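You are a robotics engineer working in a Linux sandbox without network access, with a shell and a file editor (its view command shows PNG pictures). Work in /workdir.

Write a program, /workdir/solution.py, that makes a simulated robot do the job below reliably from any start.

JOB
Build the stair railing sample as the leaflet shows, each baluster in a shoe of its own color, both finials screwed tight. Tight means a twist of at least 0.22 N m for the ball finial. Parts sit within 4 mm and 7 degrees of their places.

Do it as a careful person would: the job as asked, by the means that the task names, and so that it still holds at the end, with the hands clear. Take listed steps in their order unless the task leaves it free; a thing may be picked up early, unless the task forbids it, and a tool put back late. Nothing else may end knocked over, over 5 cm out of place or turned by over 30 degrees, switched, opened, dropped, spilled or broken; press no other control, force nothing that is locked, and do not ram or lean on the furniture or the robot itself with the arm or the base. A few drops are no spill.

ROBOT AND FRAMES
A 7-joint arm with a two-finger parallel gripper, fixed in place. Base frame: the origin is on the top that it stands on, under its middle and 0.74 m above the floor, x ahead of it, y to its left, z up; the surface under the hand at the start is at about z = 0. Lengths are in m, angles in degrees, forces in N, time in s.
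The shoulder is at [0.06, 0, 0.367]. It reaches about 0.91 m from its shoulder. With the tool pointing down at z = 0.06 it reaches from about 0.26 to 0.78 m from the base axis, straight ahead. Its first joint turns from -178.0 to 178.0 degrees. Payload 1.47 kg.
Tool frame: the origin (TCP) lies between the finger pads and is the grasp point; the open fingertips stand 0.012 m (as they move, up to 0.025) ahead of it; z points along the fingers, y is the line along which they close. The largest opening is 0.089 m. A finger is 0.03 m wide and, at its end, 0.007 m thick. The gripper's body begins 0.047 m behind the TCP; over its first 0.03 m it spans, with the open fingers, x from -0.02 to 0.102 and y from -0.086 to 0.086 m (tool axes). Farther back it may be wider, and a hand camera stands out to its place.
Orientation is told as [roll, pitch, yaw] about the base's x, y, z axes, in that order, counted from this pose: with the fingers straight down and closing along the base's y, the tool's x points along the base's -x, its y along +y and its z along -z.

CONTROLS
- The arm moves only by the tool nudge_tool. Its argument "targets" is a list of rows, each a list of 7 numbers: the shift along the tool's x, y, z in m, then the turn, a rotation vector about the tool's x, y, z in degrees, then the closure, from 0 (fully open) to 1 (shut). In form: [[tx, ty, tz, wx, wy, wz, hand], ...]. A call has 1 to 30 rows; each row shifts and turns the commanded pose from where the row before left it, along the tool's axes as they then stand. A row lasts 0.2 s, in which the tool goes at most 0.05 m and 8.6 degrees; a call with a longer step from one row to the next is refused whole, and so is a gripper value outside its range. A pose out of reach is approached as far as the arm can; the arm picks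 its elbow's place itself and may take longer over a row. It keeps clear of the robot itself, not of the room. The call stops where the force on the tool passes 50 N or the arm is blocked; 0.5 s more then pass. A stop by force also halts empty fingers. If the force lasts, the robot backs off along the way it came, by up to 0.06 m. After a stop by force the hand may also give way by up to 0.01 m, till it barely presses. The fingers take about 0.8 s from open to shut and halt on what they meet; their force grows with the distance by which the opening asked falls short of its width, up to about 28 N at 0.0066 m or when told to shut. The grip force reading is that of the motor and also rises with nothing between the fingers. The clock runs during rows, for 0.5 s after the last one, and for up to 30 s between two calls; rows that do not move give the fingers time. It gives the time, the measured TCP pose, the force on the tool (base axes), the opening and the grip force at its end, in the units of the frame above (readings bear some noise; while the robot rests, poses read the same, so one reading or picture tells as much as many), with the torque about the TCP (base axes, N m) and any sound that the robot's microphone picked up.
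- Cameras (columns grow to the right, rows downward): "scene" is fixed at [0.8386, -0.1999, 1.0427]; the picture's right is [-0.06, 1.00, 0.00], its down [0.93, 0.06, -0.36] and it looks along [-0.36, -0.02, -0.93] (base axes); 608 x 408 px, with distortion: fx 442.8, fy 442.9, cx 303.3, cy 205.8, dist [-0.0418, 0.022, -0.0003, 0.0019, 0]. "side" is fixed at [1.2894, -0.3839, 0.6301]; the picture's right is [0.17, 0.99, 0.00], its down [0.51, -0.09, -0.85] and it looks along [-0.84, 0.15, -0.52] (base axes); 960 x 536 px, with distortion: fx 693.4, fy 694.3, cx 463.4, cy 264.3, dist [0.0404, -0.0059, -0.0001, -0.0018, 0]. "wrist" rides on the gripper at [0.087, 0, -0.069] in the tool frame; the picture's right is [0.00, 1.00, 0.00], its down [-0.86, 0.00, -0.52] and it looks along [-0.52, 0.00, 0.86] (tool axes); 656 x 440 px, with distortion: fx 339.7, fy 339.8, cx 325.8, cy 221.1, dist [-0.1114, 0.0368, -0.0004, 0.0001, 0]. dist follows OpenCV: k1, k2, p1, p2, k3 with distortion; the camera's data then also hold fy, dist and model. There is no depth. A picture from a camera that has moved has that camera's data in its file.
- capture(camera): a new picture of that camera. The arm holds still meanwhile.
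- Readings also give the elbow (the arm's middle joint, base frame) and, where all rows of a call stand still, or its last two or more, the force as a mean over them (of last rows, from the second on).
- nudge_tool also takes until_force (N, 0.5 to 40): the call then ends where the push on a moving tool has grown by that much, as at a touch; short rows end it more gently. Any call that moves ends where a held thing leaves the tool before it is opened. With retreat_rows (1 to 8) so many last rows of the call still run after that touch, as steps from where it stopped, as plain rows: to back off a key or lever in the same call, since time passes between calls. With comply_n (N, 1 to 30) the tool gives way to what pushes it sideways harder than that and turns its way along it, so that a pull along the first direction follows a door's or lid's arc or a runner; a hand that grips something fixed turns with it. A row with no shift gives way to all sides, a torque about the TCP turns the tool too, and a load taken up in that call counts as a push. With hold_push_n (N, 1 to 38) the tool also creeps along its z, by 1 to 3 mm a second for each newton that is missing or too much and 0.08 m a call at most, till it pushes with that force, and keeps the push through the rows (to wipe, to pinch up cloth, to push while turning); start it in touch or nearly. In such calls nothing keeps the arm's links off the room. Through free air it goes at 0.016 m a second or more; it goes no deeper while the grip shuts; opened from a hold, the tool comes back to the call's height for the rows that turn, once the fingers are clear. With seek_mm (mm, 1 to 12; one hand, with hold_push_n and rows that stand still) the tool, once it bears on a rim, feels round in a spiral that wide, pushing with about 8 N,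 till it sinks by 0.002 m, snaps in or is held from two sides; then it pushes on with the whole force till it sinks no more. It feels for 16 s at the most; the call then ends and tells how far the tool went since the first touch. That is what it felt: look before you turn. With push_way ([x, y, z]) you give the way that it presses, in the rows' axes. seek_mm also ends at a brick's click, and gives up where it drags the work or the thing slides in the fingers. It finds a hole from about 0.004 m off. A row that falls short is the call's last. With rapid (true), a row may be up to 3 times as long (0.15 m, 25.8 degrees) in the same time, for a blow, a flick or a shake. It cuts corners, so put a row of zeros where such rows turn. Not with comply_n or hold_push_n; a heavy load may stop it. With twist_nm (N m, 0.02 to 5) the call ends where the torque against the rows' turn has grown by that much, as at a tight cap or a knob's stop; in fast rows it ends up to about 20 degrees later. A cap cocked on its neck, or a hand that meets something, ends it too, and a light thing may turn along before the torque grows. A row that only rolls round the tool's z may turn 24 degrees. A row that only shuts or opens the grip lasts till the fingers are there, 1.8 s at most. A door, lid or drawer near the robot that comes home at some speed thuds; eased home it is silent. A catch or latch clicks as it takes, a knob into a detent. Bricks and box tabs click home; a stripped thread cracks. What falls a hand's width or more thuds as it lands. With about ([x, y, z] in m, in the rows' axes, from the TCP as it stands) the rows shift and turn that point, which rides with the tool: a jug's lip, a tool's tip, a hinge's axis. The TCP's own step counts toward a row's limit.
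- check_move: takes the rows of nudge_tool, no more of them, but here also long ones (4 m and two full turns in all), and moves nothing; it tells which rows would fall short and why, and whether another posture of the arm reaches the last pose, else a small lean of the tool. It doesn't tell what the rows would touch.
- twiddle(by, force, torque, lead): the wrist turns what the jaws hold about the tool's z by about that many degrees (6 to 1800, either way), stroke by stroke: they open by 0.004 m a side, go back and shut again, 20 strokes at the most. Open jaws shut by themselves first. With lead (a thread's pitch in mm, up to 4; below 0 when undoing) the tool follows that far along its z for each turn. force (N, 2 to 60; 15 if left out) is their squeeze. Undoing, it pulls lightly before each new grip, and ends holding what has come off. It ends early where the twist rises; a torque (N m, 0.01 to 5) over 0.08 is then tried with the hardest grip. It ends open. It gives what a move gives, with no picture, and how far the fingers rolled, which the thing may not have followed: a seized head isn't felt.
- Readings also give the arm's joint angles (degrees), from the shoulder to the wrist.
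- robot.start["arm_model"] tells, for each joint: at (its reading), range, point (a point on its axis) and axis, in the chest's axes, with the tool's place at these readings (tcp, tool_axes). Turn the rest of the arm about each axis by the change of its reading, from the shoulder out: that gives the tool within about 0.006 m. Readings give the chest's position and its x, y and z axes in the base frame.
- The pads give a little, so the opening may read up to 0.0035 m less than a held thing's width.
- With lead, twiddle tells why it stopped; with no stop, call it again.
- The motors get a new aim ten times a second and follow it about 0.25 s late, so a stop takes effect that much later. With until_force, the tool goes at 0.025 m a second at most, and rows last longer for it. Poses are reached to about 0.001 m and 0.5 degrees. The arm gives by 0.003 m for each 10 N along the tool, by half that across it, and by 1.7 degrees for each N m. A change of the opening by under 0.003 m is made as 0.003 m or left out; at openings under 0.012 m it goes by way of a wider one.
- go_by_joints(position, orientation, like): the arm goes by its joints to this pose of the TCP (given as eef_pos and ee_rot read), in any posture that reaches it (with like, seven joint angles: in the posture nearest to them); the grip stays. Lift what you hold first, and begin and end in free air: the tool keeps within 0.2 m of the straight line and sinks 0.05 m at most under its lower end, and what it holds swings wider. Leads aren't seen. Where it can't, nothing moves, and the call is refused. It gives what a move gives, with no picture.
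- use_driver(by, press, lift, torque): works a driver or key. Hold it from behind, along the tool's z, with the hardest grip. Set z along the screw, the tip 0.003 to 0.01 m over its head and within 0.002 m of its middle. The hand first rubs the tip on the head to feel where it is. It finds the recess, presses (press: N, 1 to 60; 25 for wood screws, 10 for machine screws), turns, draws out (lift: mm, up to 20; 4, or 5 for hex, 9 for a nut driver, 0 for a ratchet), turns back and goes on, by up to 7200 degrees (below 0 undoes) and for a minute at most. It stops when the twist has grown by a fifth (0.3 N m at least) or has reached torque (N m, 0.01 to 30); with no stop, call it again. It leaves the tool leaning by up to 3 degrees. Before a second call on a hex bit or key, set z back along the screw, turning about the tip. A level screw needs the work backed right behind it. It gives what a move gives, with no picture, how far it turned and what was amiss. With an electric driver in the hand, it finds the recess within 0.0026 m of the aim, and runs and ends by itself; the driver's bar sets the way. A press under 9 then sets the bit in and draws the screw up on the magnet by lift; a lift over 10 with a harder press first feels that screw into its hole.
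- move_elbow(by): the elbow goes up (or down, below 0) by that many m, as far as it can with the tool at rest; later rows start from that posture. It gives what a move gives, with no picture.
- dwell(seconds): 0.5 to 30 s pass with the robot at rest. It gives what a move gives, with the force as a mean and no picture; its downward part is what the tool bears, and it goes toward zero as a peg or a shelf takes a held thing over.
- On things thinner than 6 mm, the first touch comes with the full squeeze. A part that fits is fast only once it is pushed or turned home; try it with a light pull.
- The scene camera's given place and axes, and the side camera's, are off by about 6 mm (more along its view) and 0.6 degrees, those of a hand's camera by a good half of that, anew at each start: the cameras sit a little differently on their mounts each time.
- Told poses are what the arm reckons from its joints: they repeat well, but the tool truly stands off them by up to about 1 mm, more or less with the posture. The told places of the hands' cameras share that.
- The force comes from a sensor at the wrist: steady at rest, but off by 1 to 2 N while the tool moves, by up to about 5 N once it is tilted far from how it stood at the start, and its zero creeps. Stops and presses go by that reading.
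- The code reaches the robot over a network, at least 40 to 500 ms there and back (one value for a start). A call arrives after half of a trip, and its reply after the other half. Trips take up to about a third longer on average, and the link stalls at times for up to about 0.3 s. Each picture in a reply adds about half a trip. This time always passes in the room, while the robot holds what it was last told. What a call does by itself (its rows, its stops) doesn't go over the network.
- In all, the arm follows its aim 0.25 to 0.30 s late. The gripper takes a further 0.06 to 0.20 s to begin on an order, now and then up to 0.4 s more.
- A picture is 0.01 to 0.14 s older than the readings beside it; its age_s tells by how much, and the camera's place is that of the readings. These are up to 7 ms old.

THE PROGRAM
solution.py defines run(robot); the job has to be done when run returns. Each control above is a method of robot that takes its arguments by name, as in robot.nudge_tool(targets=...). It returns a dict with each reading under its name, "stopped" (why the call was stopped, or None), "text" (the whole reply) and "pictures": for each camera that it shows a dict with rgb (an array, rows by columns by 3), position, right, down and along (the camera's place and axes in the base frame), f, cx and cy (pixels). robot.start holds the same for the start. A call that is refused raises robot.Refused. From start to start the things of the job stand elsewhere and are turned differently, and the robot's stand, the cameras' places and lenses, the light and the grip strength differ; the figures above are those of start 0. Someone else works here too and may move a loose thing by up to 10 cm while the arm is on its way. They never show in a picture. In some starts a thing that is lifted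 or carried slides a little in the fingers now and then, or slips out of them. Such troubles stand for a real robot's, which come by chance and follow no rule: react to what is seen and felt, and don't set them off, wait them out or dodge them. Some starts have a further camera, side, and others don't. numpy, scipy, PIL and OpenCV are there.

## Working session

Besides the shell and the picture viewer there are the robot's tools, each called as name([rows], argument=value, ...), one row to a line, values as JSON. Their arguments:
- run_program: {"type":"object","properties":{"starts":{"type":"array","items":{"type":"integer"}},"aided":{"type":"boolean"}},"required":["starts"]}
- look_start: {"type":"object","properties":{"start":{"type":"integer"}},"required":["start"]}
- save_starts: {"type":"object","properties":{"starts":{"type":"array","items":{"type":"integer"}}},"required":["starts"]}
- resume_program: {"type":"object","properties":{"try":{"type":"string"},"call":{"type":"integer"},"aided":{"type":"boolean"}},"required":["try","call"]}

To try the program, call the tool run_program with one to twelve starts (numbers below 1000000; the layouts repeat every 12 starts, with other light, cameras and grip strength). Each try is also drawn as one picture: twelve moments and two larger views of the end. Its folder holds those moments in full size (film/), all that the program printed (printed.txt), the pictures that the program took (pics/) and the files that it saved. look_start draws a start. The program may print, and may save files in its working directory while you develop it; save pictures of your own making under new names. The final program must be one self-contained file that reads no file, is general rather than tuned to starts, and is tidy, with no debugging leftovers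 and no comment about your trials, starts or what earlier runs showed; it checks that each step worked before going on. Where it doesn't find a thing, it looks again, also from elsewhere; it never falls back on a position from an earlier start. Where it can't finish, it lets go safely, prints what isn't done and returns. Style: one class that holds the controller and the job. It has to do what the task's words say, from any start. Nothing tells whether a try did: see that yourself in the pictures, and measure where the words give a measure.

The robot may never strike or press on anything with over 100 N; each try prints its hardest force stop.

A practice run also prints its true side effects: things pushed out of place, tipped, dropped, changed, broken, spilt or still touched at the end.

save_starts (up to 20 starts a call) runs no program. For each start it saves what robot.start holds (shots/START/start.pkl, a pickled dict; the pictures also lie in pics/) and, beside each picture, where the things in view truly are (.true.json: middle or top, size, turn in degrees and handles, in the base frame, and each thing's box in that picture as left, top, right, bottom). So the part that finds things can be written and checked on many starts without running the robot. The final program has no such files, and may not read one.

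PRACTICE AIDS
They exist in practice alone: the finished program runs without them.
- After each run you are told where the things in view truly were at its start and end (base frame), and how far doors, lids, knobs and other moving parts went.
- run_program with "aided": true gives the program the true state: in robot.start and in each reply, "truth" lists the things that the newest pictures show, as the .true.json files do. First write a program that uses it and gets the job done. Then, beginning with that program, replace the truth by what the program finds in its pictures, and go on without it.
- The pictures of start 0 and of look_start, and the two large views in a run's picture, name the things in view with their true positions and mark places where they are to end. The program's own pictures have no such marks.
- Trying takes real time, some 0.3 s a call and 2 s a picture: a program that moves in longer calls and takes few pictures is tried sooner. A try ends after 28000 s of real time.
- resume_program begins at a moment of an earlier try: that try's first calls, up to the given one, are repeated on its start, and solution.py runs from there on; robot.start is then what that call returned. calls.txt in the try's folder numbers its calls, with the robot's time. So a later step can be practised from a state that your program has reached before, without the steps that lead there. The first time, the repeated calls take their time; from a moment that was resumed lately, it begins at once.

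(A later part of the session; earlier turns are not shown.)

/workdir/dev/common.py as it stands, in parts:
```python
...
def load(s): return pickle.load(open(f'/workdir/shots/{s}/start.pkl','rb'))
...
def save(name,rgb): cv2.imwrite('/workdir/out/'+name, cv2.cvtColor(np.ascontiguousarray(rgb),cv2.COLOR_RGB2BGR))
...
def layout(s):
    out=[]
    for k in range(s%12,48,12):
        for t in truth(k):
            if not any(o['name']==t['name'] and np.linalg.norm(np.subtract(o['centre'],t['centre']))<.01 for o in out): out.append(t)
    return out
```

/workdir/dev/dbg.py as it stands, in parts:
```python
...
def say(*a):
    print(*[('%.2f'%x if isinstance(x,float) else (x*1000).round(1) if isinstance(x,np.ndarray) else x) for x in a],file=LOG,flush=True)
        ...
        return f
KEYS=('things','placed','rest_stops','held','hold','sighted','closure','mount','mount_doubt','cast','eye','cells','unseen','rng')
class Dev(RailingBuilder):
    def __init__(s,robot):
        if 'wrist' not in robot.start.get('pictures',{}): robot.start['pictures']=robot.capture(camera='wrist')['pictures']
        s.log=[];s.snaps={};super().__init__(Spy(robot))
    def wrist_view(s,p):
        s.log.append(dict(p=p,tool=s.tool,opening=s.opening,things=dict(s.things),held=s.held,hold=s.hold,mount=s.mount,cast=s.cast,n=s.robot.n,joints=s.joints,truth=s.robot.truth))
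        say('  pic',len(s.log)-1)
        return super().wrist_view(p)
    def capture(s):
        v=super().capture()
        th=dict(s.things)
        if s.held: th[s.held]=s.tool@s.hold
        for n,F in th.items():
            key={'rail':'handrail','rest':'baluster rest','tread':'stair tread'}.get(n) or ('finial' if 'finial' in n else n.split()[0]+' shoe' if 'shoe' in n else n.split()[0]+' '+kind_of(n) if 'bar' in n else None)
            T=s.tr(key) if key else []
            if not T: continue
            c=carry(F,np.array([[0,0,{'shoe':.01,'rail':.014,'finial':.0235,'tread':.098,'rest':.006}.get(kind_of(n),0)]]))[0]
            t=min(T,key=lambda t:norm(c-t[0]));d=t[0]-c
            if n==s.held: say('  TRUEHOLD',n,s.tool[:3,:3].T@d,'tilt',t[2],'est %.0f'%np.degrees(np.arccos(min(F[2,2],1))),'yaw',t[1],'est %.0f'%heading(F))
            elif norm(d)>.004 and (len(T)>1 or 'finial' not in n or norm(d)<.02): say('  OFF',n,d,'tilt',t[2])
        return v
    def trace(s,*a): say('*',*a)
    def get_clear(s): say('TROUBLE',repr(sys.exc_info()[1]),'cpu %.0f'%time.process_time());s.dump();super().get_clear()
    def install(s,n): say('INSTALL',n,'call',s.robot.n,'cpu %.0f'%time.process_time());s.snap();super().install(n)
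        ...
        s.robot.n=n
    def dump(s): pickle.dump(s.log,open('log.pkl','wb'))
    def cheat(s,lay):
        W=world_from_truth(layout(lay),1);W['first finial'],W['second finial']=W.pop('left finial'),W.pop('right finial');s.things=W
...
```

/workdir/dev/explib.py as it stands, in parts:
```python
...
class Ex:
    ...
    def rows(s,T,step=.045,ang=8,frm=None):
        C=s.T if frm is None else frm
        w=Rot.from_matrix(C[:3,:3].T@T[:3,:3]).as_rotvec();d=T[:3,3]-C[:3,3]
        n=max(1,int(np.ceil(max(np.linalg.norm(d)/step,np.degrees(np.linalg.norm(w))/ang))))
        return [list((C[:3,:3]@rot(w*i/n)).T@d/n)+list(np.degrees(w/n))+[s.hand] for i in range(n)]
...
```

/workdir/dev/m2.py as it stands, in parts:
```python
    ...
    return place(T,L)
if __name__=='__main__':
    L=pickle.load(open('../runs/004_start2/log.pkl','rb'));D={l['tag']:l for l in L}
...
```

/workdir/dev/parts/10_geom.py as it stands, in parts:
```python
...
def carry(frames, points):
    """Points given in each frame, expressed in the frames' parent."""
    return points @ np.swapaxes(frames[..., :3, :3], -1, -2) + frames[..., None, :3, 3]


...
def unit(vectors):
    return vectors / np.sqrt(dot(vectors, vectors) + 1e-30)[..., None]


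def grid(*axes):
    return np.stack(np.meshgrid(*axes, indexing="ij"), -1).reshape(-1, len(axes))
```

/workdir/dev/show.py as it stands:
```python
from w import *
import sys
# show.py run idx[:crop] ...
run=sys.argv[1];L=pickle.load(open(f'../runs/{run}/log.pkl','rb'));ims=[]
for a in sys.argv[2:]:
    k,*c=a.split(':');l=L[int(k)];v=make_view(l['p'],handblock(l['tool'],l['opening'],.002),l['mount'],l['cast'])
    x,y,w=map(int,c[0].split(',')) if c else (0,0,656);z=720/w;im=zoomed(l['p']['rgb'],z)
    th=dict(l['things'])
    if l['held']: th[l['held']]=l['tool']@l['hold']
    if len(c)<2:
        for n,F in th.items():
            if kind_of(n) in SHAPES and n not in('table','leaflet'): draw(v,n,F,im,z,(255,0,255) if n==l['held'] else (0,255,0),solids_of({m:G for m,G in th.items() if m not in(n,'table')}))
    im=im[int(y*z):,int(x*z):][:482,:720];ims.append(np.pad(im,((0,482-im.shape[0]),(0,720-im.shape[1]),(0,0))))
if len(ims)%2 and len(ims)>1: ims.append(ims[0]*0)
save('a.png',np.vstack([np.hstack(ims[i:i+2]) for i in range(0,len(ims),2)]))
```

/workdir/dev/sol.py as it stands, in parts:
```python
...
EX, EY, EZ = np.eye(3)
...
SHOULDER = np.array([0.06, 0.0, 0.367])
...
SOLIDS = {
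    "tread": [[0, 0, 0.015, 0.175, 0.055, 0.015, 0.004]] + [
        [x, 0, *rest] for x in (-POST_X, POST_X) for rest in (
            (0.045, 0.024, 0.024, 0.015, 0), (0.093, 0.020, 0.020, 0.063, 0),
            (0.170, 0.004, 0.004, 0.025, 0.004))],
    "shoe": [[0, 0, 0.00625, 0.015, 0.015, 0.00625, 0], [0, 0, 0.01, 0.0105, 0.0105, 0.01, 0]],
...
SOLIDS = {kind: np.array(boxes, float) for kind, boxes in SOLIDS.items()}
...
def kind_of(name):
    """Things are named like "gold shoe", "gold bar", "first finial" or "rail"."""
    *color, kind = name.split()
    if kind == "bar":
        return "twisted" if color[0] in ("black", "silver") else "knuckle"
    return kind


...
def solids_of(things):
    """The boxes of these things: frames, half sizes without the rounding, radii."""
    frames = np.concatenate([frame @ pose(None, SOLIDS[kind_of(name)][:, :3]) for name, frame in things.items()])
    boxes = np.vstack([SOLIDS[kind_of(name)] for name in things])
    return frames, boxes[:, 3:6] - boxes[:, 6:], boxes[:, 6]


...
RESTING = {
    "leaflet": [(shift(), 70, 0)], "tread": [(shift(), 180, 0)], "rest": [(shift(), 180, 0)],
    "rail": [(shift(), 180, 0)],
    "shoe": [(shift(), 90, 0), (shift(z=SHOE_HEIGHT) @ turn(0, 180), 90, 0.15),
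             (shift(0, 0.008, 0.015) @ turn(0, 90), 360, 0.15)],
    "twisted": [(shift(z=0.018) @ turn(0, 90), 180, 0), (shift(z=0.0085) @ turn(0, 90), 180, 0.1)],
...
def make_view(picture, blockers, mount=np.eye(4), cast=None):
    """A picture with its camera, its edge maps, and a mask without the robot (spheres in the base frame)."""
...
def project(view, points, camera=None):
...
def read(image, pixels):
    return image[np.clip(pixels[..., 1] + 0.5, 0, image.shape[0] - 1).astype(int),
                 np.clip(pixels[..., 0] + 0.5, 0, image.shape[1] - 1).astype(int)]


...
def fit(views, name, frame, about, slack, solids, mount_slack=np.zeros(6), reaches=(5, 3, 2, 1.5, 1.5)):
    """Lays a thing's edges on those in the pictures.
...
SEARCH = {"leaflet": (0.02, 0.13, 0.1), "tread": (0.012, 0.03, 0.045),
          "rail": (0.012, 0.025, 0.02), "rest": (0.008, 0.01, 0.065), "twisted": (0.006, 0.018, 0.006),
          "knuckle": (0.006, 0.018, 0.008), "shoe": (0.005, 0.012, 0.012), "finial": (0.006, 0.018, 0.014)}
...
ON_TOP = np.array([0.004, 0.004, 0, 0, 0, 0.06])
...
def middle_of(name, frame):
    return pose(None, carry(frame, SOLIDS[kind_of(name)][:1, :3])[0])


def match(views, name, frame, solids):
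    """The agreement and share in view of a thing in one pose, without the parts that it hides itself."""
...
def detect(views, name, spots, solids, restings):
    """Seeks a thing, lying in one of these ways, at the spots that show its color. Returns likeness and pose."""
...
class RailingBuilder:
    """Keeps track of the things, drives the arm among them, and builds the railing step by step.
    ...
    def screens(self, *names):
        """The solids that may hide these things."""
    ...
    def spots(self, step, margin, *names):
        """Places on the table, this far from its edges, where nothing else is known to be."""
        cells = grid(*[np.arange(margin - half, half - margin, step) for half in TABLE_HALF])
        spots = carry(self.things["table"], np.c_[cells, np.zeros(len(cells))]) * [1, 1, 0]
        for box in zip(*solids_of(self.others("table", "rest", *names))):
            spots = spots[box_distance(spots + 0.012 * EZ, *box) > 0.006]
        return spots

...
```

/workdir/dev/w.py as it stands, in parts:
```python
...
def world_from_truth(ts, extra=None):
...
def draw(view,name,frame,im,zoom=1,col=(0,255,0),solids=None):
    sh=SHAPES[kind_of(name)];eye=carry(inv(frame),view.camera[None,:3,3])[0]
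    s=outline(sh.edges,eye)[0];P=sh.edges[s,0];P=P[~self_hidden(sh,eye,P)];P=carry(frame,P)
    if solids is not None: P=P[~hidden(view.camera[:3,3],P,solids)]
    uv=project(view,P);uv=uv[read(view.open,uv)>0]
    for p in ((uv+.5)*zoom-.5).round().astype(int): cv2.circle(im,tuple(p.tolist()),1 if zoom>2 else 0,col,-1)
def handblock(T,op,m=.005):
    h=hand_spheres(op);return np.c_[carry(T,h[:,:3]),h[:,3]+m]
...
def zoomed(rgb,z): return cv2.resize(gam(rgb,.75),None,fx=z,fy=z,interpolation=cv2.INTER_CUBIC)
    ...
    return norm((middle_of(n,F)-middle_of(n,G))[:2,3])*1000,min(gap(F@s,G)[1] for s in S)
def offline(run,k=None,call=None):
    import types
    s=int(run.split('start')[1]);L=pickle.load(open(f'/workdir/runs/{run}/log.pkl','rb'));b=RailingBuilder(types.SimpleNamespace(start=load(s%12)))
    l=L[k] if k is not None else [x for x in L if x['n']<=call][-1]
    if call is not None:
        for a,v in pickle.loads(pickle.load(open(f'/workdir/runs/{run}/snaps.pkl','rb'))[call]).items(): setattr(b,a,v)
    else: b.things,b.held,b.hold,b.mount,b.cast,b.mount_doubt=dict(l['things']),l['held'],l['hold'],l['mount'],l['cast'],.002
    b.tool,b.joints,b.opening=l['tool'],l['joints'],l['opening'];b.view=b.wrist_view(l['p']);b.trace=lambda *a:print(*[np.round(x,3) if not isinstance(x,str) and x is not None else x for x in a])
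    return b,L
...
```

```bash
cd /workdir/runs; f(){ grep -vE "^  pic|POSTURE" $1/log.txt | grep -B$3 -A$4 -E "$2" | cut -c1-170 | grep -vE "^  #[0-9]+ go_"; }; echo 13; f 022_start13 "TROUBLE.*did not close" 9 7; echo 16;  f 022_start16 "TROUBLE.*did not close" 8 6; echo 19; f 022_start19 "TROUBLE.*(did not close|met some|not where)" 7 6
```

```text
13
  #62 nud t195 p[0.5288, -0.0277, 0.0915] r[-0.1, -15.9, 87.4] F[-0.1, -0.1, 0.0] M[0.02, -0.01, -0.01] op0.0455  
  OFF silver bar [238.4  -6.7   0. ] tilt 90
* seen black shoe 1.69 0.99 [0.3 0.2 0.  0.  0.  1.5]
  #64 nud t197 p[0.5282, -0.0176, 0.0581] r[0.3, -16.1, 87.2] F[-0.1, -0.3, 0.1] M[0.04, -0.02, -0.02] op0.0455  
  #65 nud t198 p[0.5282, -0.0176, 0.0584] r[0.3, -16.1, 87.2] F[-0.1, -0.2, -0.1] M[0.04, -0.02, -0.01] op0.0455  
  #66 nud t199 p[0.5295, -0.0169, 0.0583] r[-0.2, -15.9, 87.4] F[-0.1, -0.4, 0.0] M[0.06, -0.02, 0.0] op0.0455  
  #67 nud t201 p[0.5281, -0.0108, 0.0346] r[0.1, -16.1, 87.3] F[0.1, -0.3, 0.1] M[0.04, 0.01, -0.01] op0.0455 {'until_force': 6} 
  #68 nud t201 p[0.5281, -0.0107, 0.0338] r[0.2, -16.1, 87.2] F[0.0, -0.1, 0.1] M[0.02, 0.01, -0.01] op0.0455  
  #69 nud t203 p[0.5281, -0.0108, 0.0338] r[0.2, -16.1, 87.2] F[0.1, -0.4, 0.0] M[0.06, 0.01, -0.01] op0.0000  
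TROUBLE RuntimeError('the fingers did not close on the black shoe') cpu 122
  #70 nud t204 p[0.5281, -0.0108, 0.0338] r[0.2, -16.1, 87.2] F[-0.1, -0.4, 0.2] M[0.04, -0.01, -0.02] op0.0000  
  #71 nud t205 p[0.5281, -0.0108, 0.0337] r[0.2, -16.1, 87.2] F[0.0, -0.3, 0.0] M[0.04, 0.0, -0.01] op0.0161  
  #72 nud t208 p[0.5268, -0.0317, 0.1059] r[0.2, -16.1, 87.2] F[-0.4, 0.0, 0.2] M[0.0, -0.05, -0.04] op0.0161  
INSTALL black shoe call 72 cpu 122
  #74 nud t211 p[0.5401, 0.1332, 0.2835] r[13.2, -0.1, 179.7] F[-0.3, 0.1, -0.2] M[-0.03, -0.06, 0.0] op0.0161  
  OFF silver bar [238.4  -6.7   0. ] tilt 90
16
  #42 nud t113 p[0.2195, 0.0752, 0.0917] r[-0.1, -15.9, 175.3] F[-0.1, 0.0, -0.2] M[0.02, 0.0, 0.02] op0.0461  
* seen black shoe 1.58 0.99 [-0.4 -0.9  0.   0.   0.   1. ]
  #44 nud t115 p[0.2103, 0.0762, 0.0586] r[0.1, -16.3, 175.2] F[-0.3, -0.1, -0.1] M[0.03, -0.02, 0.01] op0.0461  
  #45 nud t116 p[0.2103, 0.0759, 0.0584] r[-0.1, -15.8, 175.8] F[-0.2, -0.1, 0.0] M[0.02, -0.03, 0.0] op0.0461  
  #46 nud t117 p[0.2112, 0.0764, 0.0574] r[0.2, -16.3, 175.2] F[-0.3, -0.1, -0.3] M[0.04, -0.02, 0.0] op0.0461  
  #47 nud t119 p[0.2032, 0.0765, 0.0344] r[-0.1, -15.9, 175.3] F[-0.3, -0.1, -0.1] M[0.03, -0.03, 0.01] op0.0461 {'until_force': 6} 
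  #48 nud t120 p[0.2034, 0.0766, 0.0346] r[-0.1, -15.9, 175.3] F[-0.3, -0.1, -0.1] M[0.03, -0.03, 0.01] op0.0461  
  #49 nud t122 p[0.2034, 0.0765, 0.0345] r[-0.1, -15.9, 175.3] F[-0.2, -0.2, -0.1] M[0.05, -0.02, 0.0] op0.0000  
TROUBLE RuntimeError('the fingers did not close on the black shoe') cpu 103
  #50 nud t123 p[0.2034, 0.0765, 0.0345] r[-0.1, -15.9, 175.3] F[-0.3, -0.1, -0.2] M[0.04, -0.03, 0.01] op0.0000  
  #51 nud t124 p[0.2034, 0.0765, 0.0345] r[-0.1, -15.9, 175.3] F[-0.3, -0.1, -0.1] M[0.04, -0.02, 0.01] op0.0160  
  #52 nud t127 p[0.2238, 0.0744, 0.107] r[-0.1, -15.8, 175.3] F[-0.3, -0.2, -0.3] M[0.05, -0.01, 0.0] op0.0160  
INSTALL black shoe call 52 cpu 103
  #54 nud t130 p[0.3403, -0.0185, 0.2628] r[-13.1, -9.4, -172.6] F[0.3, -0.5, 0.4] M[0.07, 0.05, 0.0] op0.0160  
19
  #130 nud t298 p[0.4066, 0.0139, 0.092] r[-0.4, 0.1, -25.9] F[0.1, -0.4, -0.2] M[0.06, 0.01, 0.01] op0.0460  
  OFF black bar [39.5 -5.4  0. ] tilt 90
* seen silver shoe 1.34 0.99 [-0.2  0.6  0.   0.   0.  -8.4]
  #132 nud t300 p[0.4066, 0.0134, 0.0568] r[0.1, 0.1, -26.4] F[0.0, -0.4, -0.1] M[0.05, 0.0, 0.01] op0.0460  
  #133 nud t302 p[0.4069, 0.0139, 0.0323] r[0.1, 0.1, -26.4] F[0.0, -0.4, -0.1] M[0.07, 0.01, 0.01] op0.0460 {'until_force': 6} 
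  #134 nud t302 p[0.4068, 0.0136, 0.0324] r[0.1, 0.1, -26.4] F[0.1, -0.5, -0.2] M[0.07, 0.01, 0.01] op0.0460  
  #135 nud t304 p[0.4074, 0.013, 0.0324] r[0.1, -0.4, -26.4] F[-0.1, -0.4, -0.2] M[0.06, -0.01, 0.01] op0.0000  
TROUBLE RuntimeError('the fingers did not close on the silver shoe') cpu 115
  #136 nud t305 p[0.4074, 0.013, 0.0324] r[0.1, -0.4, -26.4] F[0.0, -0.5, -0.3] M[0.08, 0.01, 0.01] op0.0000  
  #137 nud t307 p[0.4074, 0.013, 0.0324] r[0.1, -0.4, -26.4] F[0.0, -0.5, -0.2] M[0.07, 0.0, 0.01] op0.0161  
  #138 nud t310 p[0.4065, 0.0138, 0.1073] r[0.1, -0.4, -26.3] F[0.2, -0.4, -0.2] M[0.05, 0.03, 0.0] op0.0161  
INSTALL silver shoe call 138 cpu 115
  #140 nud t313 p[0.3415, -0.1579, 0.3245] r[-10.8, 34.3, -97.7] F[0.0, -0.3, -0.4] M[0.09, 0.01, 0.01] op0.0161  
--
  OFF black bar [39.5 -5.4  0. ] tilt 90
* seen rest 1.20 0.73 [0.5 0.4 0.  0.  0.  0. ]
  #235 nud t442 p[0.6503, -0.4307, 0.0552] r[0.1, 14.9, 156.0] F[0.3, -0.5, -0.1] M[0.06, 0.03, 0.03] op0.0299  
  #236 nud t443 p[0.6503, -0.4305, 0.0553] r[-0.5, 15.0, 155.9] F[0.4, -0.5, -0.2] M[0.06, 0.05, 0.02] op0.0299  
  #237 nud t444 p[0.6491, -0.4302, 0.0543] r[0.1, 15.0, 156.0] F[0.3, -0.5, 0.0] M[0.05, 0.04, 0.02] op0.0299  
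  #238 nud t446 p[0.6507, -0.4315, 0.0528] r[0.1, 15.2, 156.0] F[0.6, -0.7, 0.2] M[0.03, 0.0, 0.03] op0.0299 {'until_force': 6} stopped in row 3: the force on the tool ch
     TEXT stopped in row 3: the force on the tool changed by as much as was asked; the commanded pose now lies on the row's line, as far along as the tool got
TROUBLE RuntimeError('the hand met something on its way to the rest') cpu 134
  #239 nud t447 p[0.6502, -0.4312, 0.0528] r[0.1, 15.3, 156.1] F[1.5, -1.0, 1.8] M[0.03, 0.0, 0.06] op0.0299  
  #240 nud t450 p[0.632, -0.4224, 0.1248] r[0.1, 15.2, 156.0] F[0.2, -0.5, -0.1] M[0.07, 0.03, 0.03] op0.0299  
INSTALL black bar call 240 cpu 135
  #242 nud t454 p[0.6188, -0.2683, 0.3711] r[0.8, 29.2, 92.6] F[0.3, -0.3, -0.2] M[0.01, 0.03, -0.02] op0.0299  
  OFF black bar [36.5 -3.4  0. ] tilt 90
--
  #532 nud t949 p[0.494, -0.1159, 0.1063] r[0.2, 0.0, -30.0] F[0.1, 0.4, 0.3] M[-0.07, 0.01, 0.0] op0.0524  
  #533 nud t950 p[0.4943, -0.1147, 0.0907] r[-0.3, 0.1, -30.0] F[0.3, 0.3, 0.2] M[-0.05, 0.05, 0.01] op0.0520  
  OFF first finial [-4.   2.6 -6.5] tilt 88
* seen first finial 0.31 0.98 [0.6 1.7 0.  0.  0.  0. ]
TROUBLE RuntimeError('the first finial is not where it was') cpu 202
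  #535 nud t952 p[0.4942, -0.1147, 0.0909] r[-0.3, 0.1, -30.0] F[0.2, 0.4, 0.3] M[-0.06, 0.03, 0.0] op0.0524  
INSTALL first finial call 535 cpu 202
  #537 nud t955 p[0.4999, -0.0216, 0.3266] r[-6.3, 29.4, 58.3] F[0.3, 0.3, 0.0] M[-0.05, 0.03, -0.02] op0.0524  
* guess first finial 1.55 [ 484.7 -134.5   17. ]
```

```bash
cd /workdir/runs; g(){ grep -E "TRUEHOLD $2|^\* (hold|gripped)|^\* grip $2|TROUBLE" $1/log.txt | awk -v k="$2" '/TRUEHOLD/{p=1;printf "%s",substr($0,12); next} /^\* (hold|gripped)/{if(p)print "   ",$0; p=0; next} /^\* grip/{print}' | cut -c1-170; }; g 022_start21 "black shoe" | tail -5;  g 022_start21 "black bar" | head -6; g 022_start23 "silver bar" | head -14; g 022_start19 "first finial" | head -7; g 022_start17 "silver bar" | tail -5; ls -la */log.pkl | awk '{print $5,$9}' | tr '\n' ' '
```

```text
* grip black shoe 10.73 -8.00 3.11 2.96
black shoe [ 1.  -0.1 -0.1] tilt 0 est 0 yaw 47.00 est 47    * gripped [ 1.  -0.1  0.1  0.2 -3.5  1.3] [-1.5 -0.1  1.3 -0.4  0.   1. ]
black shoe [ 1.  -0.6 -0.2] tilt 0 est 0 yaw 47.00 est 47    * hold 0.46 [-0.2  0.3  0.2 -1.5  3.3  0.2]
black shoe [0.8 0.4 1.1] tilt 4 est 0 yaw 94.00 est 94    * hold 1.43 [-0.9  0.2  0.5 -1.1 35.9  0.5]
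black shoe [ 0.3 -0.   1.1] tilt 4 est 0 yaw 94.00 est 94    * hold 1.50 [-0.4  0.3  0.1 -1.4 38.7  0.6]
* grip black bar 12.83 15.00 2.73 5.67
black bar [ 2.1 -0.3 -0.6] tilt 90 est 90 yaw 91.00 est 91    * gripped [ 0.1 -0.5  0.3  1.2 -1.7 -2.2] [ 1.4  0.1 -2.9  0.4 13.9  2.2]
black bar [ 1.8  0.5 -1.2] tilt 90 est 90 yaw 91.00 est 91    * hold 2.10 [ 0.8  0.5 -1.7 -1.6  3.2 -0.8]
black bar [ 3.5 -0.4  8.1] tilt 7 est 0 yaw -86.00 est -86    * hold 2.79 [  0.   -0.7  -0.9   1.4 -13.7  -0.9]
black bar [ 4.   0.4 10.1] tilt 8 est 0 yaw -86.00 est -86    * hold 0.67 [ 0.2  0.1 -0.4  0.7 -1.4  2.6]
* grip silver bar 9.42 20.00 2.10 3.83
silver bar [-1.5 -0.   0.6] tilt 90 est 90 yaw 90.00 est 91    * gripped [-1.1 -0.2  0.1 -1.4  0.   1.1] [ 1.1  0.2 -2.2 -0.5  7.4  0.6]
silver bar [-0.   0.1  3.3] tilt 93 est 90 yaw 91.00 est 91    * hold 2.88 [-1.4 -0.  -0.9  1.4 28.7  2.9]
silver bar [-0.5  0.7  2.7] tilt 179 est 180 yaw -175.00 est -175    * hold 2.95 [ -0.5   0.4   0.2  -0.8 -19.   -1.5]
silver bar [0.8 0.3 3.9] tilt 178 est 180 yaw -174.00 est -175    * hold 2.62 [-0.3 -0.1 -0.1  1.4 19.3  1.9]
silver bar [ 6.5  0.1 10.6] tilt 171 est 180 yaw -175.00 est -175    * hold 3.44 [  2.2  -0.1  -1.    4.8 -11.4  11.5]
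silver bar [ 3.8  1.6 11.7] tilt 170 est 180 yaw -174.00 est -174    * hold 4.62 [  0.8  -0.3  -1.1   1.9 -26.3   3.2]
* grip first finial 10.15 55.00 3.55 3.32
first finial [ 0.2  0.2 -0.4] tilt 88 est 88 yaw 109.00 est -1    * gripped [ 0.1 -0.7  0.1  0.1 -5.2  5.6] [-0.1 -0.3  0.3  0.6  0.   0.1]
first finial [7.2 0.2 7.6] tilt 37 est 88 yaw 89.00 est -1    * hold 1.39 [ 0.5  0.3  1.2 -0.4  2.3  0.1]
first finial [ 7.7 -0.3  8.1] tilt 51 est 0 yaw 75.00 est -15    * hold 1.41 [ 0.3  0.3  1.3 -0.5 -0.2  0.1]
* grip first finial 6.92 0.00 0.15 3.30
* grip first finial 9.53 -45.00 2.55 3.90
first finial [0.1 0.5 1.2] tilt 88 est 88 yaw -9.00 est 165    * gripped [-0.9  0.3  0.4  0.9  0.  -1. ] [-0.8 -0.3  1.4 -0.1 12.2  0.7]
* grip silver bar 9.19 20.00 2.10 4.06
silver bar [-1.5 -0.2  0.6] tilt 90 est 90 yaw -143.00 est -143    * gripped [-0.4 -0.4 -0.1 -6.2  1.8  6.9] [ 1.9 -0.1 -2.4  2.   2.5  4.2]
silver bar [-1.6  0.1 -0.2] tilt 90 est 90 yaw -143.00 est -143    * hold 1.68 [ 1.2  0.4 -1.1  0.1  1.1 -0.1]
silver bar [-2.7 -0.2  0.5] tilt 0 est 0 yaw -44.00 est -44    * hold 2.32 [ -0.2   0.1  -0.1  -1.3 -14.2  -2.8]
silver bar [-1.6 -0.6  2. ] tilt 1 est 0 yaw -44.00 est -44    * hold 1.68 [ 0.2 -0.2 -0.1  1.1 11.4  1.3]
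6948001 002_start0/log.pkl 17554227 003_start10/log.pkl 14731779 004_start2/log.pkl 8667977 009_start0/log.pkl 8667977 009_start1/log.pkl 8667977 009_start10/log.pkl 8667977 009_start11/log.pkl 8667977 009_start2/log.pkl 8667977 009_start3/log.pkl 8667977 009_start4/log.pkl 8667977 009_start5/log.pkl 8667977 009_start6/log.pkl 2600929 009_start7/log.pkl 8667977 009_start8/log.pkl 8667977 009_start9/log.pkl 6082639 011_start2/log.pkl 3470779 012_start2/log.pkl 19116011 013_start2/log.pkl 31283115 015_start2/log.pkl 1739215 016_start2/log.pkl 27807508 017_start2/log.pkl 12143398 018_start2/log.pkl 6950342 019_start2/log.pkl 34682493 020_start0/log.pkl 15639002 021_start0/log.pkl 16506666 021_start1/log.pkl 15639203 021_start5/log.pkl 15640009 021_start7/log.pkl 
```

```bash
cd /workdir/dev; cat > k2.py <<'E'
from w import *
import glob
for run in sorted(glob.glob('../runs/*/log.pkl')):
    L=pickle.load(open(run,'rb'))
    h=[(k,l['held']) for k,l in enumerate(L) if isinstance(l,dict) and l.get('held') and 'shoe' not in l['held']]
    if h: print(run,h)
E
OMP_NUM_THREADS=1 python k2.py
```

```text
../runs/015_start2/log.pkl [(27, 'black bar'), (28, 'black bar'), (29, 'black bar'), (35, 'gold bar')]
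../runs/017_start2/log.pkl [(3, 'black bar'), (4, 'black bar'), (5, 'black bar'), (10, 'gold bar'), (11, 'gold bar'), (12, 'gold bar'), (16, 'silver bar'), (17, 'silver bar'), (18, 'silver bar'), (23, 'copper bar'), (24, 'copper bar'), (25, 'copper bar'), (29, 'rail'), (30, 'rail'), (31, 'rail')]
../runs/018_start2/log.pkl [(4, 'second finial'), (5, 'second finial'), (6, 'second finial'), (10, 'second finial'), (11, 'second finial'), (12, 'second finial'), (13, 'second finial')]
../runs/019_start2/log.pkl [(1, 'second finial'), (2, 'second finial'), (3, 'second finial'), (4, 'second finial'), (5, 'second finial'), (6, 'second finial'), (7, 'second finial')]
```

```bash
cd /workdir/dev; cat > k3.py <<'E'
from w import *
L=pickle.load(open('../runs/017_start2/log.pkl','rb'));rows=[]
for ks in ((3,4,5,10,11,12),(16,17,18,23,24,25)):
    r=[]
    for k in ks:
        l=L[k];v=make_view(l['p'],[],l['mount'],l['cast']);im=zoomed(l['p']['rgb'],3)
        if k in(4,11,17,24): draw(v,l['held'],l['tool']@l['hold'],im,3,(0,255,0))
        r.append(im[250*3:,283*3:373*3])
    rows.append(np.hstack(r))
save('a.png',np.vstack(rows))
E
OMP_NUM_THREADS=1 python k3.py
```

```text
(no output)
```

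View /workdir/out/a.png

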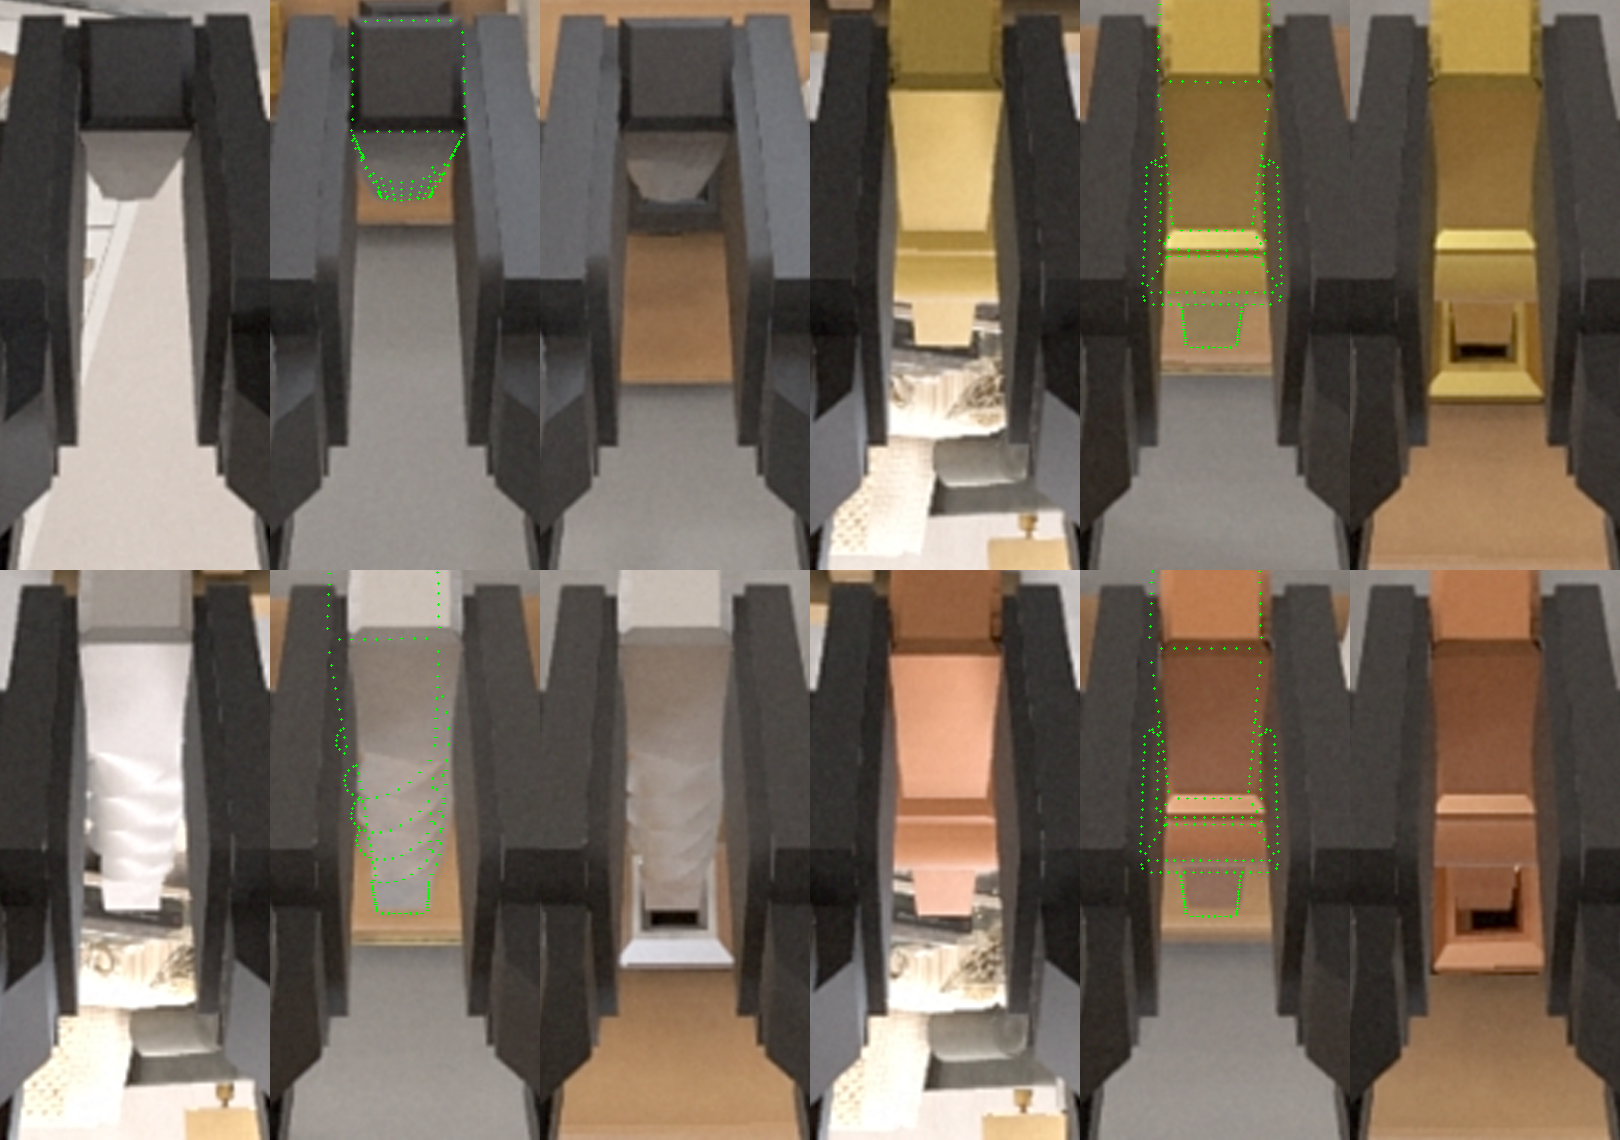

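```bash
cd /workdir/dev; python - <<'E'
s=open('dbg.py').read()
s=s.replace("s.log.append(dict(p=p,","s.log.append(dict(p={**p,'rgb':cv2.imencode('.png',p['rgb'])[1]},")
s=s.replace("    def dump(s): pickle.dump(s.log,open('log.pkl','wb'))","""    def dump(s):
        for k in range(0,len(s.log),40): pickle.dump(s.log[k:k+40],open('log_%02d.pkl'%(k//40),'wb'))""")
s=s.replace(";s.dump();super().get_clear()",";super().get_clear()")
s=s.replace("'cells','unseen','rng')","'cells','unseen','rng','tool','joints','opening')")
s=s.replace("elif norm(d)>.004 and (len(T)>1 or 'finial' not in n or norm(d)<.02): say('  OFF',n,d,'tilt',t[2])",
 "elif norm(d)>.004 and (len(T)>1 or 'finial' not in n or norm(d)<.02) and norm(d-s.offs.get(n,0))>.002: s.offs[n]=d;say('  OFF',n,d,'tilt',t[2])")
s=s.replace("s.log=[];","s.log=[];s.offs={};")
open('dbg.py','w').write(s)
s=open('w.py').read()
s=s[:s.index('def offline')]+'''class Log(list):
    def __getitem__(s,k):
        if isinstance(k,slice): return [s[i] for i in range(len(s))[k]]
        l=dict(list.__getitem__(s,k))
        if l['p']['rgb'].ndim<3: l['p']={**l['p'],'rgb':cv2.imdecode(l['p']['rgb'],1)}
        return l
def getlog(run):
    import glob
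    return Log(sum([pickle.load(open(f,'rb')) for f in sorted(glob.glob(f'/workdir/runs/{run}/log*.pkl'))],[]))
def offline(run,k=None,call=None):
    import types
    s=int(run.split('start')[1]);L=getlog(run);b=RailingBuilder(types.SimpleNamespace(start=load(s%12)))
    if len(L):
        l=L[k if k is not None else max(i for i,x in enumerate(L) if x['n']<=call)]
        b.things,b.held,b.hold,b.mount,b.cast,b.mount_doubt=dict(l['things']),l['held'],l['hold'],l['mount'],l['cast'],.002
        b.tool,b.joints,b.opening=l['tool'],l['joints'],l['opening'];b.view=b.wrist_view(l['p']);b.eye=b.eye@b.mount
    if call is not None:
        for a,v in pickle.loads(pickle.load(open(f'/workdir/runs/{run}/snaps.pkl','rb'))[call]).items(): setattr(b,a,v)
    b.trace=lambda *a:print(*[np.round(x,3) if not isinstance(x,str) and x is not None else x for x in a])
    return b,L
def plan_picture(things,size=520):
    im=np.full((350,size,3),255,np.uint8);Fi=inv(things['table'])
    px=lambda P:np.int32(np.c_[260+carry(Fi,P)[:,0]*420,170-carry(Fi,P)[:,1]*420])
    cv2.polylines(im,[px(carry(things['table'],np.array([[-.6,-.35,0],[.6,-.35,0],[.6,.35,0],[-.6,.35,0]])))],True,(200,200,200))
    for n,F in sorted(things.items(),key=lambda x:x[1][2,3]):
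        if n=='table': continue
        col=(0,0,0) if 'black' in n else (220,180,0) if 'gold' in n else (150,150,170) if 'silver' in n else (220,90,30) if 'copper' in n else (0,0,255) if n=='stand' else (170,130,90)
        for bx in SOLIDS[kind_of(n)][:1 if n=='leaflet' else 9]:
            h=cv2.convexHull(px(carry(F,bx[:3]+grid(*[[-1,1]]*3)*bx[3:6])))
            cv2.polylines(im,[h],True,col) if n in('stand','leaflet','tread') else cv2.fillConvexPoly(im,h,col)
    c=tuple(px(SHOULDER[None])[0].tolist());cv2.circle(im,c,int(.70*420),(0,200,255),1)
    return im
np.set_printoptions(precision=3,suppress=True,linewidth=200)
'''
open('w.py','w').write(s)
s=open('show.py').read().replace("L=pickle.load(open(f'../runs/{run}/log.pkl','rb'))","L=getlog(run)");open('show.py','w').write(s)
E
cd ../runs; grep -E "^\* (slide|grip .* bar)|^INSTALL .* bar" 022_start15/log.txt | awk '/inf$/{c++;next}{if(c)print "   ",c,"inf";c=0;print}' | head -8; grep -E "^\* (slide|grip .* bar)|^INSTALL .* bar" 022_start17/log.txt | awk '/inf$/{c++;next}{if(c)print "   ",c,"inf";c=0;print}' | head -40
```

```text
INSTALL black bar call 152 cpu 103
    2 inf
* slide rest [   60.   -30.     0.     0.     0. -1309.] 13.04
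INSTALL black bar call 185 cpu 123
INSTALL black bar call 195 cpu 130
INSTALL black bar call 202 cpu 137
INSTALL black bar call 211 cpu 144
INSTALL black bar call 219 cpu 151
INSTALL black bar call 167 cpu 140
* grip black bar 10.28 20.00 2.10 4.66
INSTALL gold bar call 197 cpu 142
* slide rest [  -0.   -90.     0.     0.     0.  1047.2] 8.42
* grip gold bar 9.21 20.00 2.10 3.68
INSTALL silver bar call 253 cpu 151
INSTALL silver bar call 254 cpu 151
INSTALL silver bar call 265 cpu 159
INSTALL silver bar call 274 cpu 166
INSTALL silver bar call 282 cpu 173
INSTALL silver bar call 292 cpu 180
INSTALL silver bar call 302 cpu 187
INSTALL silver bar call 309 cpu 194
* grip silver bar 9.19 20.00 2.10 4.06
INSTALL copper bar call 364 cpu 200
    1 inf
* slide rest [ 30.   30.    0.    0.    0.  261.8] 6.83
* grip copper bar 10.21 20.00 2.10 4.79
* slide rest [  -49.1    -1.4     0.      0.      0.  -1297.1] 9.27
```

```bash
cd /workdir/runs; grep -E "^\* (guess|close) (black bar|rest)" 022_start15/log.txt | cut -c3- | tr -s ' ' | tr '\n' ';'; echo; echo;  grep -E "^\* (guess|close) (silver bar|rest)|OFF silver" 022_start17/log.txt | uniq | cut -c3- | tr -s ' ' | tr '\n' ';'; echo; echo; grep -E "^\* (guess|close|seen) (black bar)" 022_start20/log.txt | cut -c3- | tr -s ' ' | tr '\n' ';' | cut -c1-600;echo; grep -E "^\* (guess|close|seen) (silver bar)" 022_start13/log.txt
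```

```text
guess rest 1.19 [ 711.1 -407. 0. ];close rest 1.28 [ 710.4 -406.9 0. ];guess black bar 1.21 [ 701.4 -384.6 18. ];guess rest 1.12 [ 713.2 -343.1 0. ];close rest 1.20 [ 713.1 -342.9 0. ];guess black bar 1.17 [484.4 -92.6 18. ];close black bar 0.73 [ 471.8 -110.9 18. ];guess black bar 1.24 [ 520.7 -122. 18. ];close black bar 0.83 [ 521.4 -128. 18. ];guess black bar 0.88 [ 569.7 -175. 18. ];close black bar 0.84 [ 573.7 -173.7 18. ];guess black bar 1.41 [ 498.8 -104.4 18. ];close black bar 1.04 [ 509.5 -115. 18. ];guess black bar 1.06 [ 678.7 -274.3 18. ];close black bar 0.99 [ 668. -290.4 8.5];guess black bar 1.23 [ 559.6 -159.5 18. ];close black bar 0.82 [ 546. -164.7 8.5];guess black bar 1.29 [469.9 -78.5 18. ];close black bar 0.95 [478. -86. 18.];guess black bar 0.87 [ 566.9 -174. 18. ];close black bar 1.07 [ 554.4 -160.9 18. ];

guess rest 1.27 [ 606.8 -496.5 0. ];guess silver bar 1.43 [ 332.3 -422.4 18. ];OFF silver bar [ 347.7 -105.6 0. ] tilt 90;OFF silver bar [373.7 55.4 0. ] tilt 90;guess rest 1.43 [ 642.4 -414.3 0. ];OFF silver bar [373.7 55.4 0. ] tilt 90;guess silver bar 1.54 [ 332.7 -424.6 18. ];close silver bar 1.40 [ 337.9 -432.4 18. ];guess silver bar 1.36 [ 470.9 -606.5 18. ];close silver bar 1.24 [ 458.9 -590.8 18. ];guess silver bar 1.34 [ 492.5 -633. 18. ];close silver bar 1.13 [ 485.7 -619.2 18. ];guess silver bar 1.32 [ 361.4 -464.8 18. ];close silver bar 1.24 [ 363.1 -465.3 18. ];guess silver bar 1.50 [ 362. -463.6 18. ];close silver bar 1.52 [ 363. -462.9 18. ];guess silver bar 1.32 [ 463.5 -596. 18. ];close silver bar 1.06 [ 469.9 -600.8 18. ];guess silver bar 1.30 [ 706.1 -365.4 18. ];close silver bar 1.27 [ 706.7 -368.5 18. ];guess rest 1.79 [ 636.1 -457.1 0. ];guess rest 1.83 [ 610.6 -498.4 0. ];

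guess black bar 1.24 [733.5 230.7 18. ];seen black bar 0.55 0.99 [ 0.3 0. 0.7 0. -3.8 -0. ];guess black bar 1.35 [733.5 231.3 18. ];close black bar 0.97 [733.3 231.2 18. ];seen black bar 0.58 0.99 [ 0.1 0. 0.1 0. -2.7 -0. ];guess black bar 1.45 [733.7 230.8 18. ];close black bar 1.28 [733.6 230.4 18. ];seen black bar 0.55 0.99 [ 0.4 0. 1. 0. -6.2 -0. ];guess black bar 1.24 [733.4 230.5 18. ];close black bar 1.02 [733.2 230.9 18. ];seen black bar 0.59 0.99 [0.2 0. 0.3 0. 1.1 0. ];guess black bar 1.22 [733.9 230.4 18. ];close black bar 1.26 [733.3 230.5 18. ];seen black bar 0.57 0.99 [ 0.3 0. 1.

* guess silver bar 1.50 [ 479.6 -492.3   18. ]
```

```bash
cd /workdir/dev; cat > b1.py <<'E'
from w import *
import sol,sys,glob,types,time
def dataset():
    out=[]
    for run in ['009_start%d'%s for s in (1,3,4,5,6,8,9,10,11)]+['020_start0','021_start5','021_start7']:
        L=getlog(run);s=int(run.split('start')[1]);W=world_from_truth(layout(s),1)
        V=[make_view(l['p'],handblock(l['tool'],l['opening'],.004)) for l in L[:10]]
        T,M=fit(V,'tread',W['tread'],W['tread'],ON_TOP*.2,solids_of({k:v for k,v in W.items() if k not in('tread','table')}),[.004]*3+[.008]*3,(10,7,5,3,2,1.5,1.5))
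        out.append((run,W,M,np.median([v.cast for v in V],0)))
    pickle.dump(out,open('bench.pkl','wb'))
def bench(name,extra=None):
    res=[]
    for run,W,M,cast in pickle.load(open('bench.pkl','rb')):
        L=getlog(run);b=RailingBuilder.__new__(RailingBuilder);b.things=dict(W);b.held=None;G=b.things.pop(name)
        sp=b.spots(SEARCH[kind_of(name)][0],.02,name);sp=sp[norm(sp[:,:2]-G[:2,3],axis=1)>(.13 if 'bar' in name else .04)];S=b.screens(name)
        for k,l in enumerate(L[:10]):
            v=make_view(l['p'],handblock(l['tool'],l['opening'],.003),M,cast)
            F=fit([v],name,G,middle_of(name,G),ON_TOP*.4,S)[0];a,sh=match([v],name,F,S)
            f,FF=detect([v],name,sp,S,RESTING[kind_of(name)][:1])
            res.append((run,k,a,sh,f,F,FF))
    t=np.sort([r[2] for r in res if r[3]>.8]);f=np.sort([r[4] for r in res])[::-1]
    print(name,'true',len(t),t[:8].round(2),'median %.2f'%np.median(t),'| false',f[:10].round(2),[(r[0][-3:],r[1]) for r in sorted(res,key=lambda r:-r[4])[:4]],flush=True)
    pickle.dump(res,open('/tmp/b_%s.pkl'%name.replace(' ','_'),'wb'))
if __name__=='__main__':
    if sys.argv[1]=='make': dataset()
    else:
        for n in sys.argv[1:]: bench(n)
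E
export OMP_NUM_THREADS=1; time python b1.py make; time (python b1.py "black bar" & python b1.py "silver bar"; wait)
```

```text
black bar true 26 [0.75 0.89 0.93 0.94 0.95 0.95 0.96 1.02] median 1.18 | false [1.48 1.46 1.43 1.37 1.36 1.36 1.33 1.31 1.31 1.31] [('rt6', 8), ('rt6', 7), ('rt6', 2), ('rt0', 0)]
silver bar true 25 [0.8  0.81 0.87 0.88 0.9  0.98 1.09 1.12] median 1.28 | false [1.84 1.73 1.72 1.7  1.62 1.61 1.61 1.54 1.54 1.54] [('rt0', 6), ('rt0', 8), ('rt0', 1), ('rt3', 7)]
real	0m11.223s
user	0m10.878s
sys	0m0.299s

real	3m22.342s
user	5m44.374s
sys	0m1.539s
```

```bash
cd /workdir/dev; cat > b2.py <<'E'
from w import *
import sys
B={r[0]:r for r in pickle.load(open('bench.pkl','rb'))};rows=[]
def crop(name,r,F,txt):
    l=getlog(r[0])[r[1]];v=make_view(l['p'],handblock(l['tool'],l['opening'],.003),*B[r[0]][2:]);im=zoomed(l['p']['rgb'],1.4)
    P=project(v,carry(F,np.array([[0,0,-.085],[0,0,.085]]) if 'bar' in name else np.array([[.03,.03,0],[-.03,-.03,0]])))*1.4
    for p in P: cv2.circle(im,tuple(np.int32(p).tolist()),2,(255,0,0),-1)
    c=np.int32(P.mean(0))+200;im=np.pad(im,((200,200),(200,200),(0,0)))[c[1]-95:c[1]+95,c[0]-95:c[0]+95].copy();cv2.putText(im,txt,(2,14),0,.5,(0,0,255),2);return im
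for name in sys.argv[1:]:
    R=pickle.load(open('/tmp/b_%s.pkl'%name.replace(' ','_'),'rb'))
    rows.append(np.hstack([crop(name,r,r[5],'T%.2f'%r[2]) for r in sorted([r for r in R if r[3]>.8],key=lambda r:r[2])[:16:2]]))
    rows.append(np.hstack([crop(name,r,r[6],'F%.2f'%r[4]) for r in sorted(R,key=lambda r:-r[4])[:16:2]]))
save('a.png',np.vstack(rows))
E
OMP_NUM_THREADS=1 python b2.py "black bar" "silver bar"
```

```text
(no output)
```

View /workdir/out/a.png

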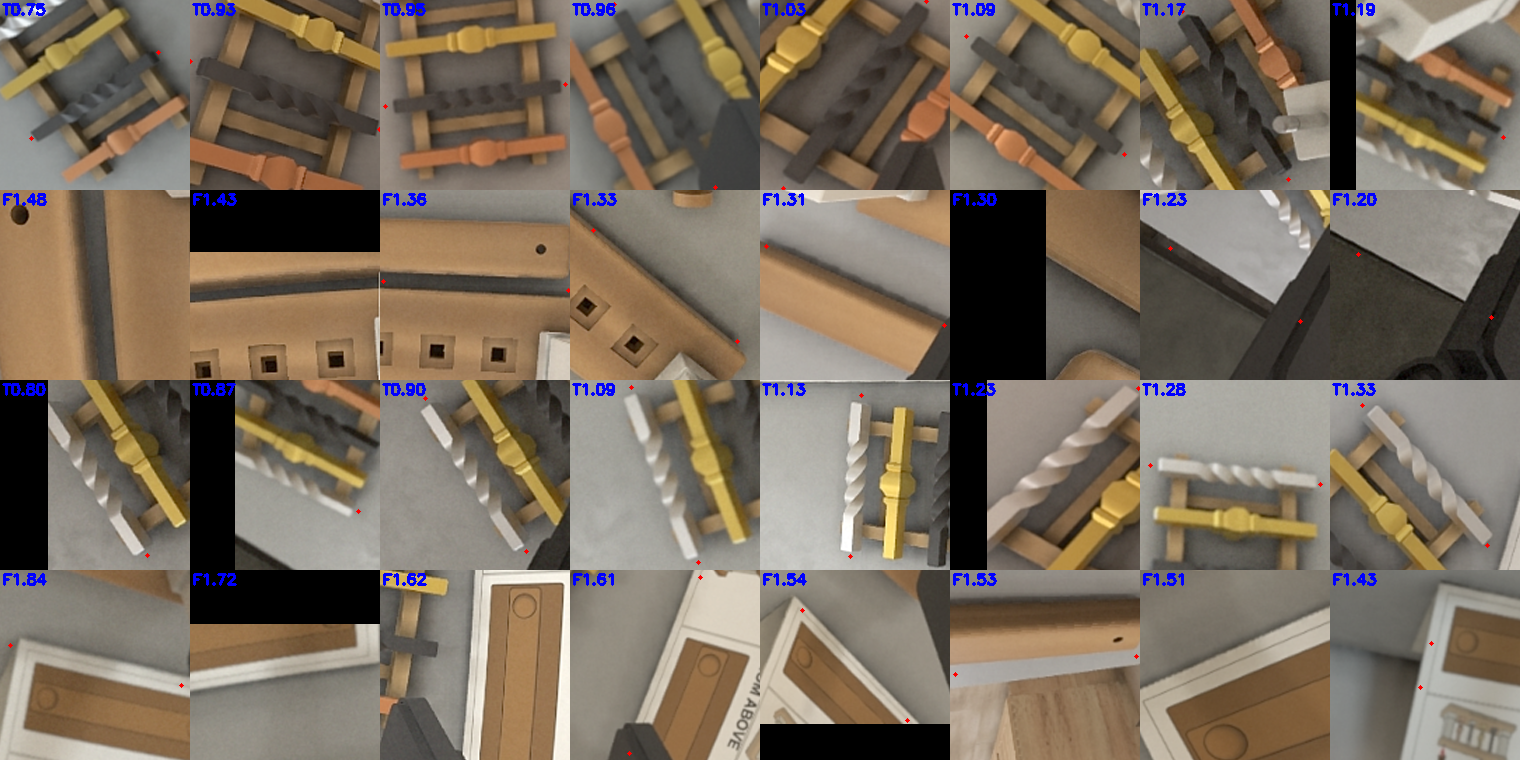

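```bash
cd /workdir/dev; cat > b3.py <<'E'
from w import *
B={r[0]:r for r in pickle.load(open('bench.pkl','rb'))}
def ripple(view,frames):
    along=np.arange(-0.0375,0.04,0.005)
    side=unit(np.cross(frames[:,:3,2],frames[:,:3,3]-view.camera[:3,3]))
    P=carry(frames,along[:,None]*EZ)[:,None]+np.array([-.005,-.002,.002,.005])[:,None,None]*side[:,None,None]
    px=project(view,P);L=read(view.tint,px)[...,2];L=L-L.mean(2,keepdims=True)
    amp=np.abs(L@np.exp(2j*np.pi*along/.02))/8
    d2=(L[...,2:]-L[...,:-2])[...,:-2];d4=L[...,4:]-L[...,:-4]
    a,b=np.abs(d2).mean((1,2)),np.abs(d4).mean((1,2))
    return np.c_[np.sqrt((amp**2).mean(1)),(amp**2/2).mean(1)/(L.var(2).mean(1)+1e-3),(a-b)/(a+b+.02)]
for name in('black bar','silver bar'):
    R=pickle.load(open('/tmp/b_%s.pkl'%name.replace(' ','_'),'rb'));T=[];F=[]
    for r in R:
        l=getlog(r[0])[r[1]];v=make_view(l['p'],[],*B[r[0]][2:])
        if r[3]>.8: T.append(ripple(v,r[5][None])[0])
        if r[4]>.7: F.append(ripple(v,r[6][None])[0])
    print(name,len(T),len(F));print(np.percentile(T,[0,10,30,50,90],0).T);print(np.percentile(F,[50,80,90,97,100],0).T)
E
OMP_NUM_THREADS=1 python b3.py
```

```text
black bar 26 87
[[0.117 0.125 0.136 0.171 0.235]
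 [0.7   0.726 0.757 0.778 0.846]
 [0.449 0.486 0.541 0.573 0.672]]
[[ 0.02   0.037  0.046  0.071  0.151]
 [ 0.043  0.087  0.121  0.177  0.277]
 [-0.073 -0.005  0.011  0.064  0.126]]
silver bar 25 77
[[0.128 0.157 0.164 0.174 0.24 ]
 [0.679 0.734 0.77  0.798 0.844]
 [0.437 0.621 0.642 0.657 0.724]]
[[ 0.018  0.033  0.051  0.093  0.108]
 [ 0.032  0.071  0.098  0.113  0.159]
 [-0.131 -0.019 -0.007  0.061  0.238]]
```

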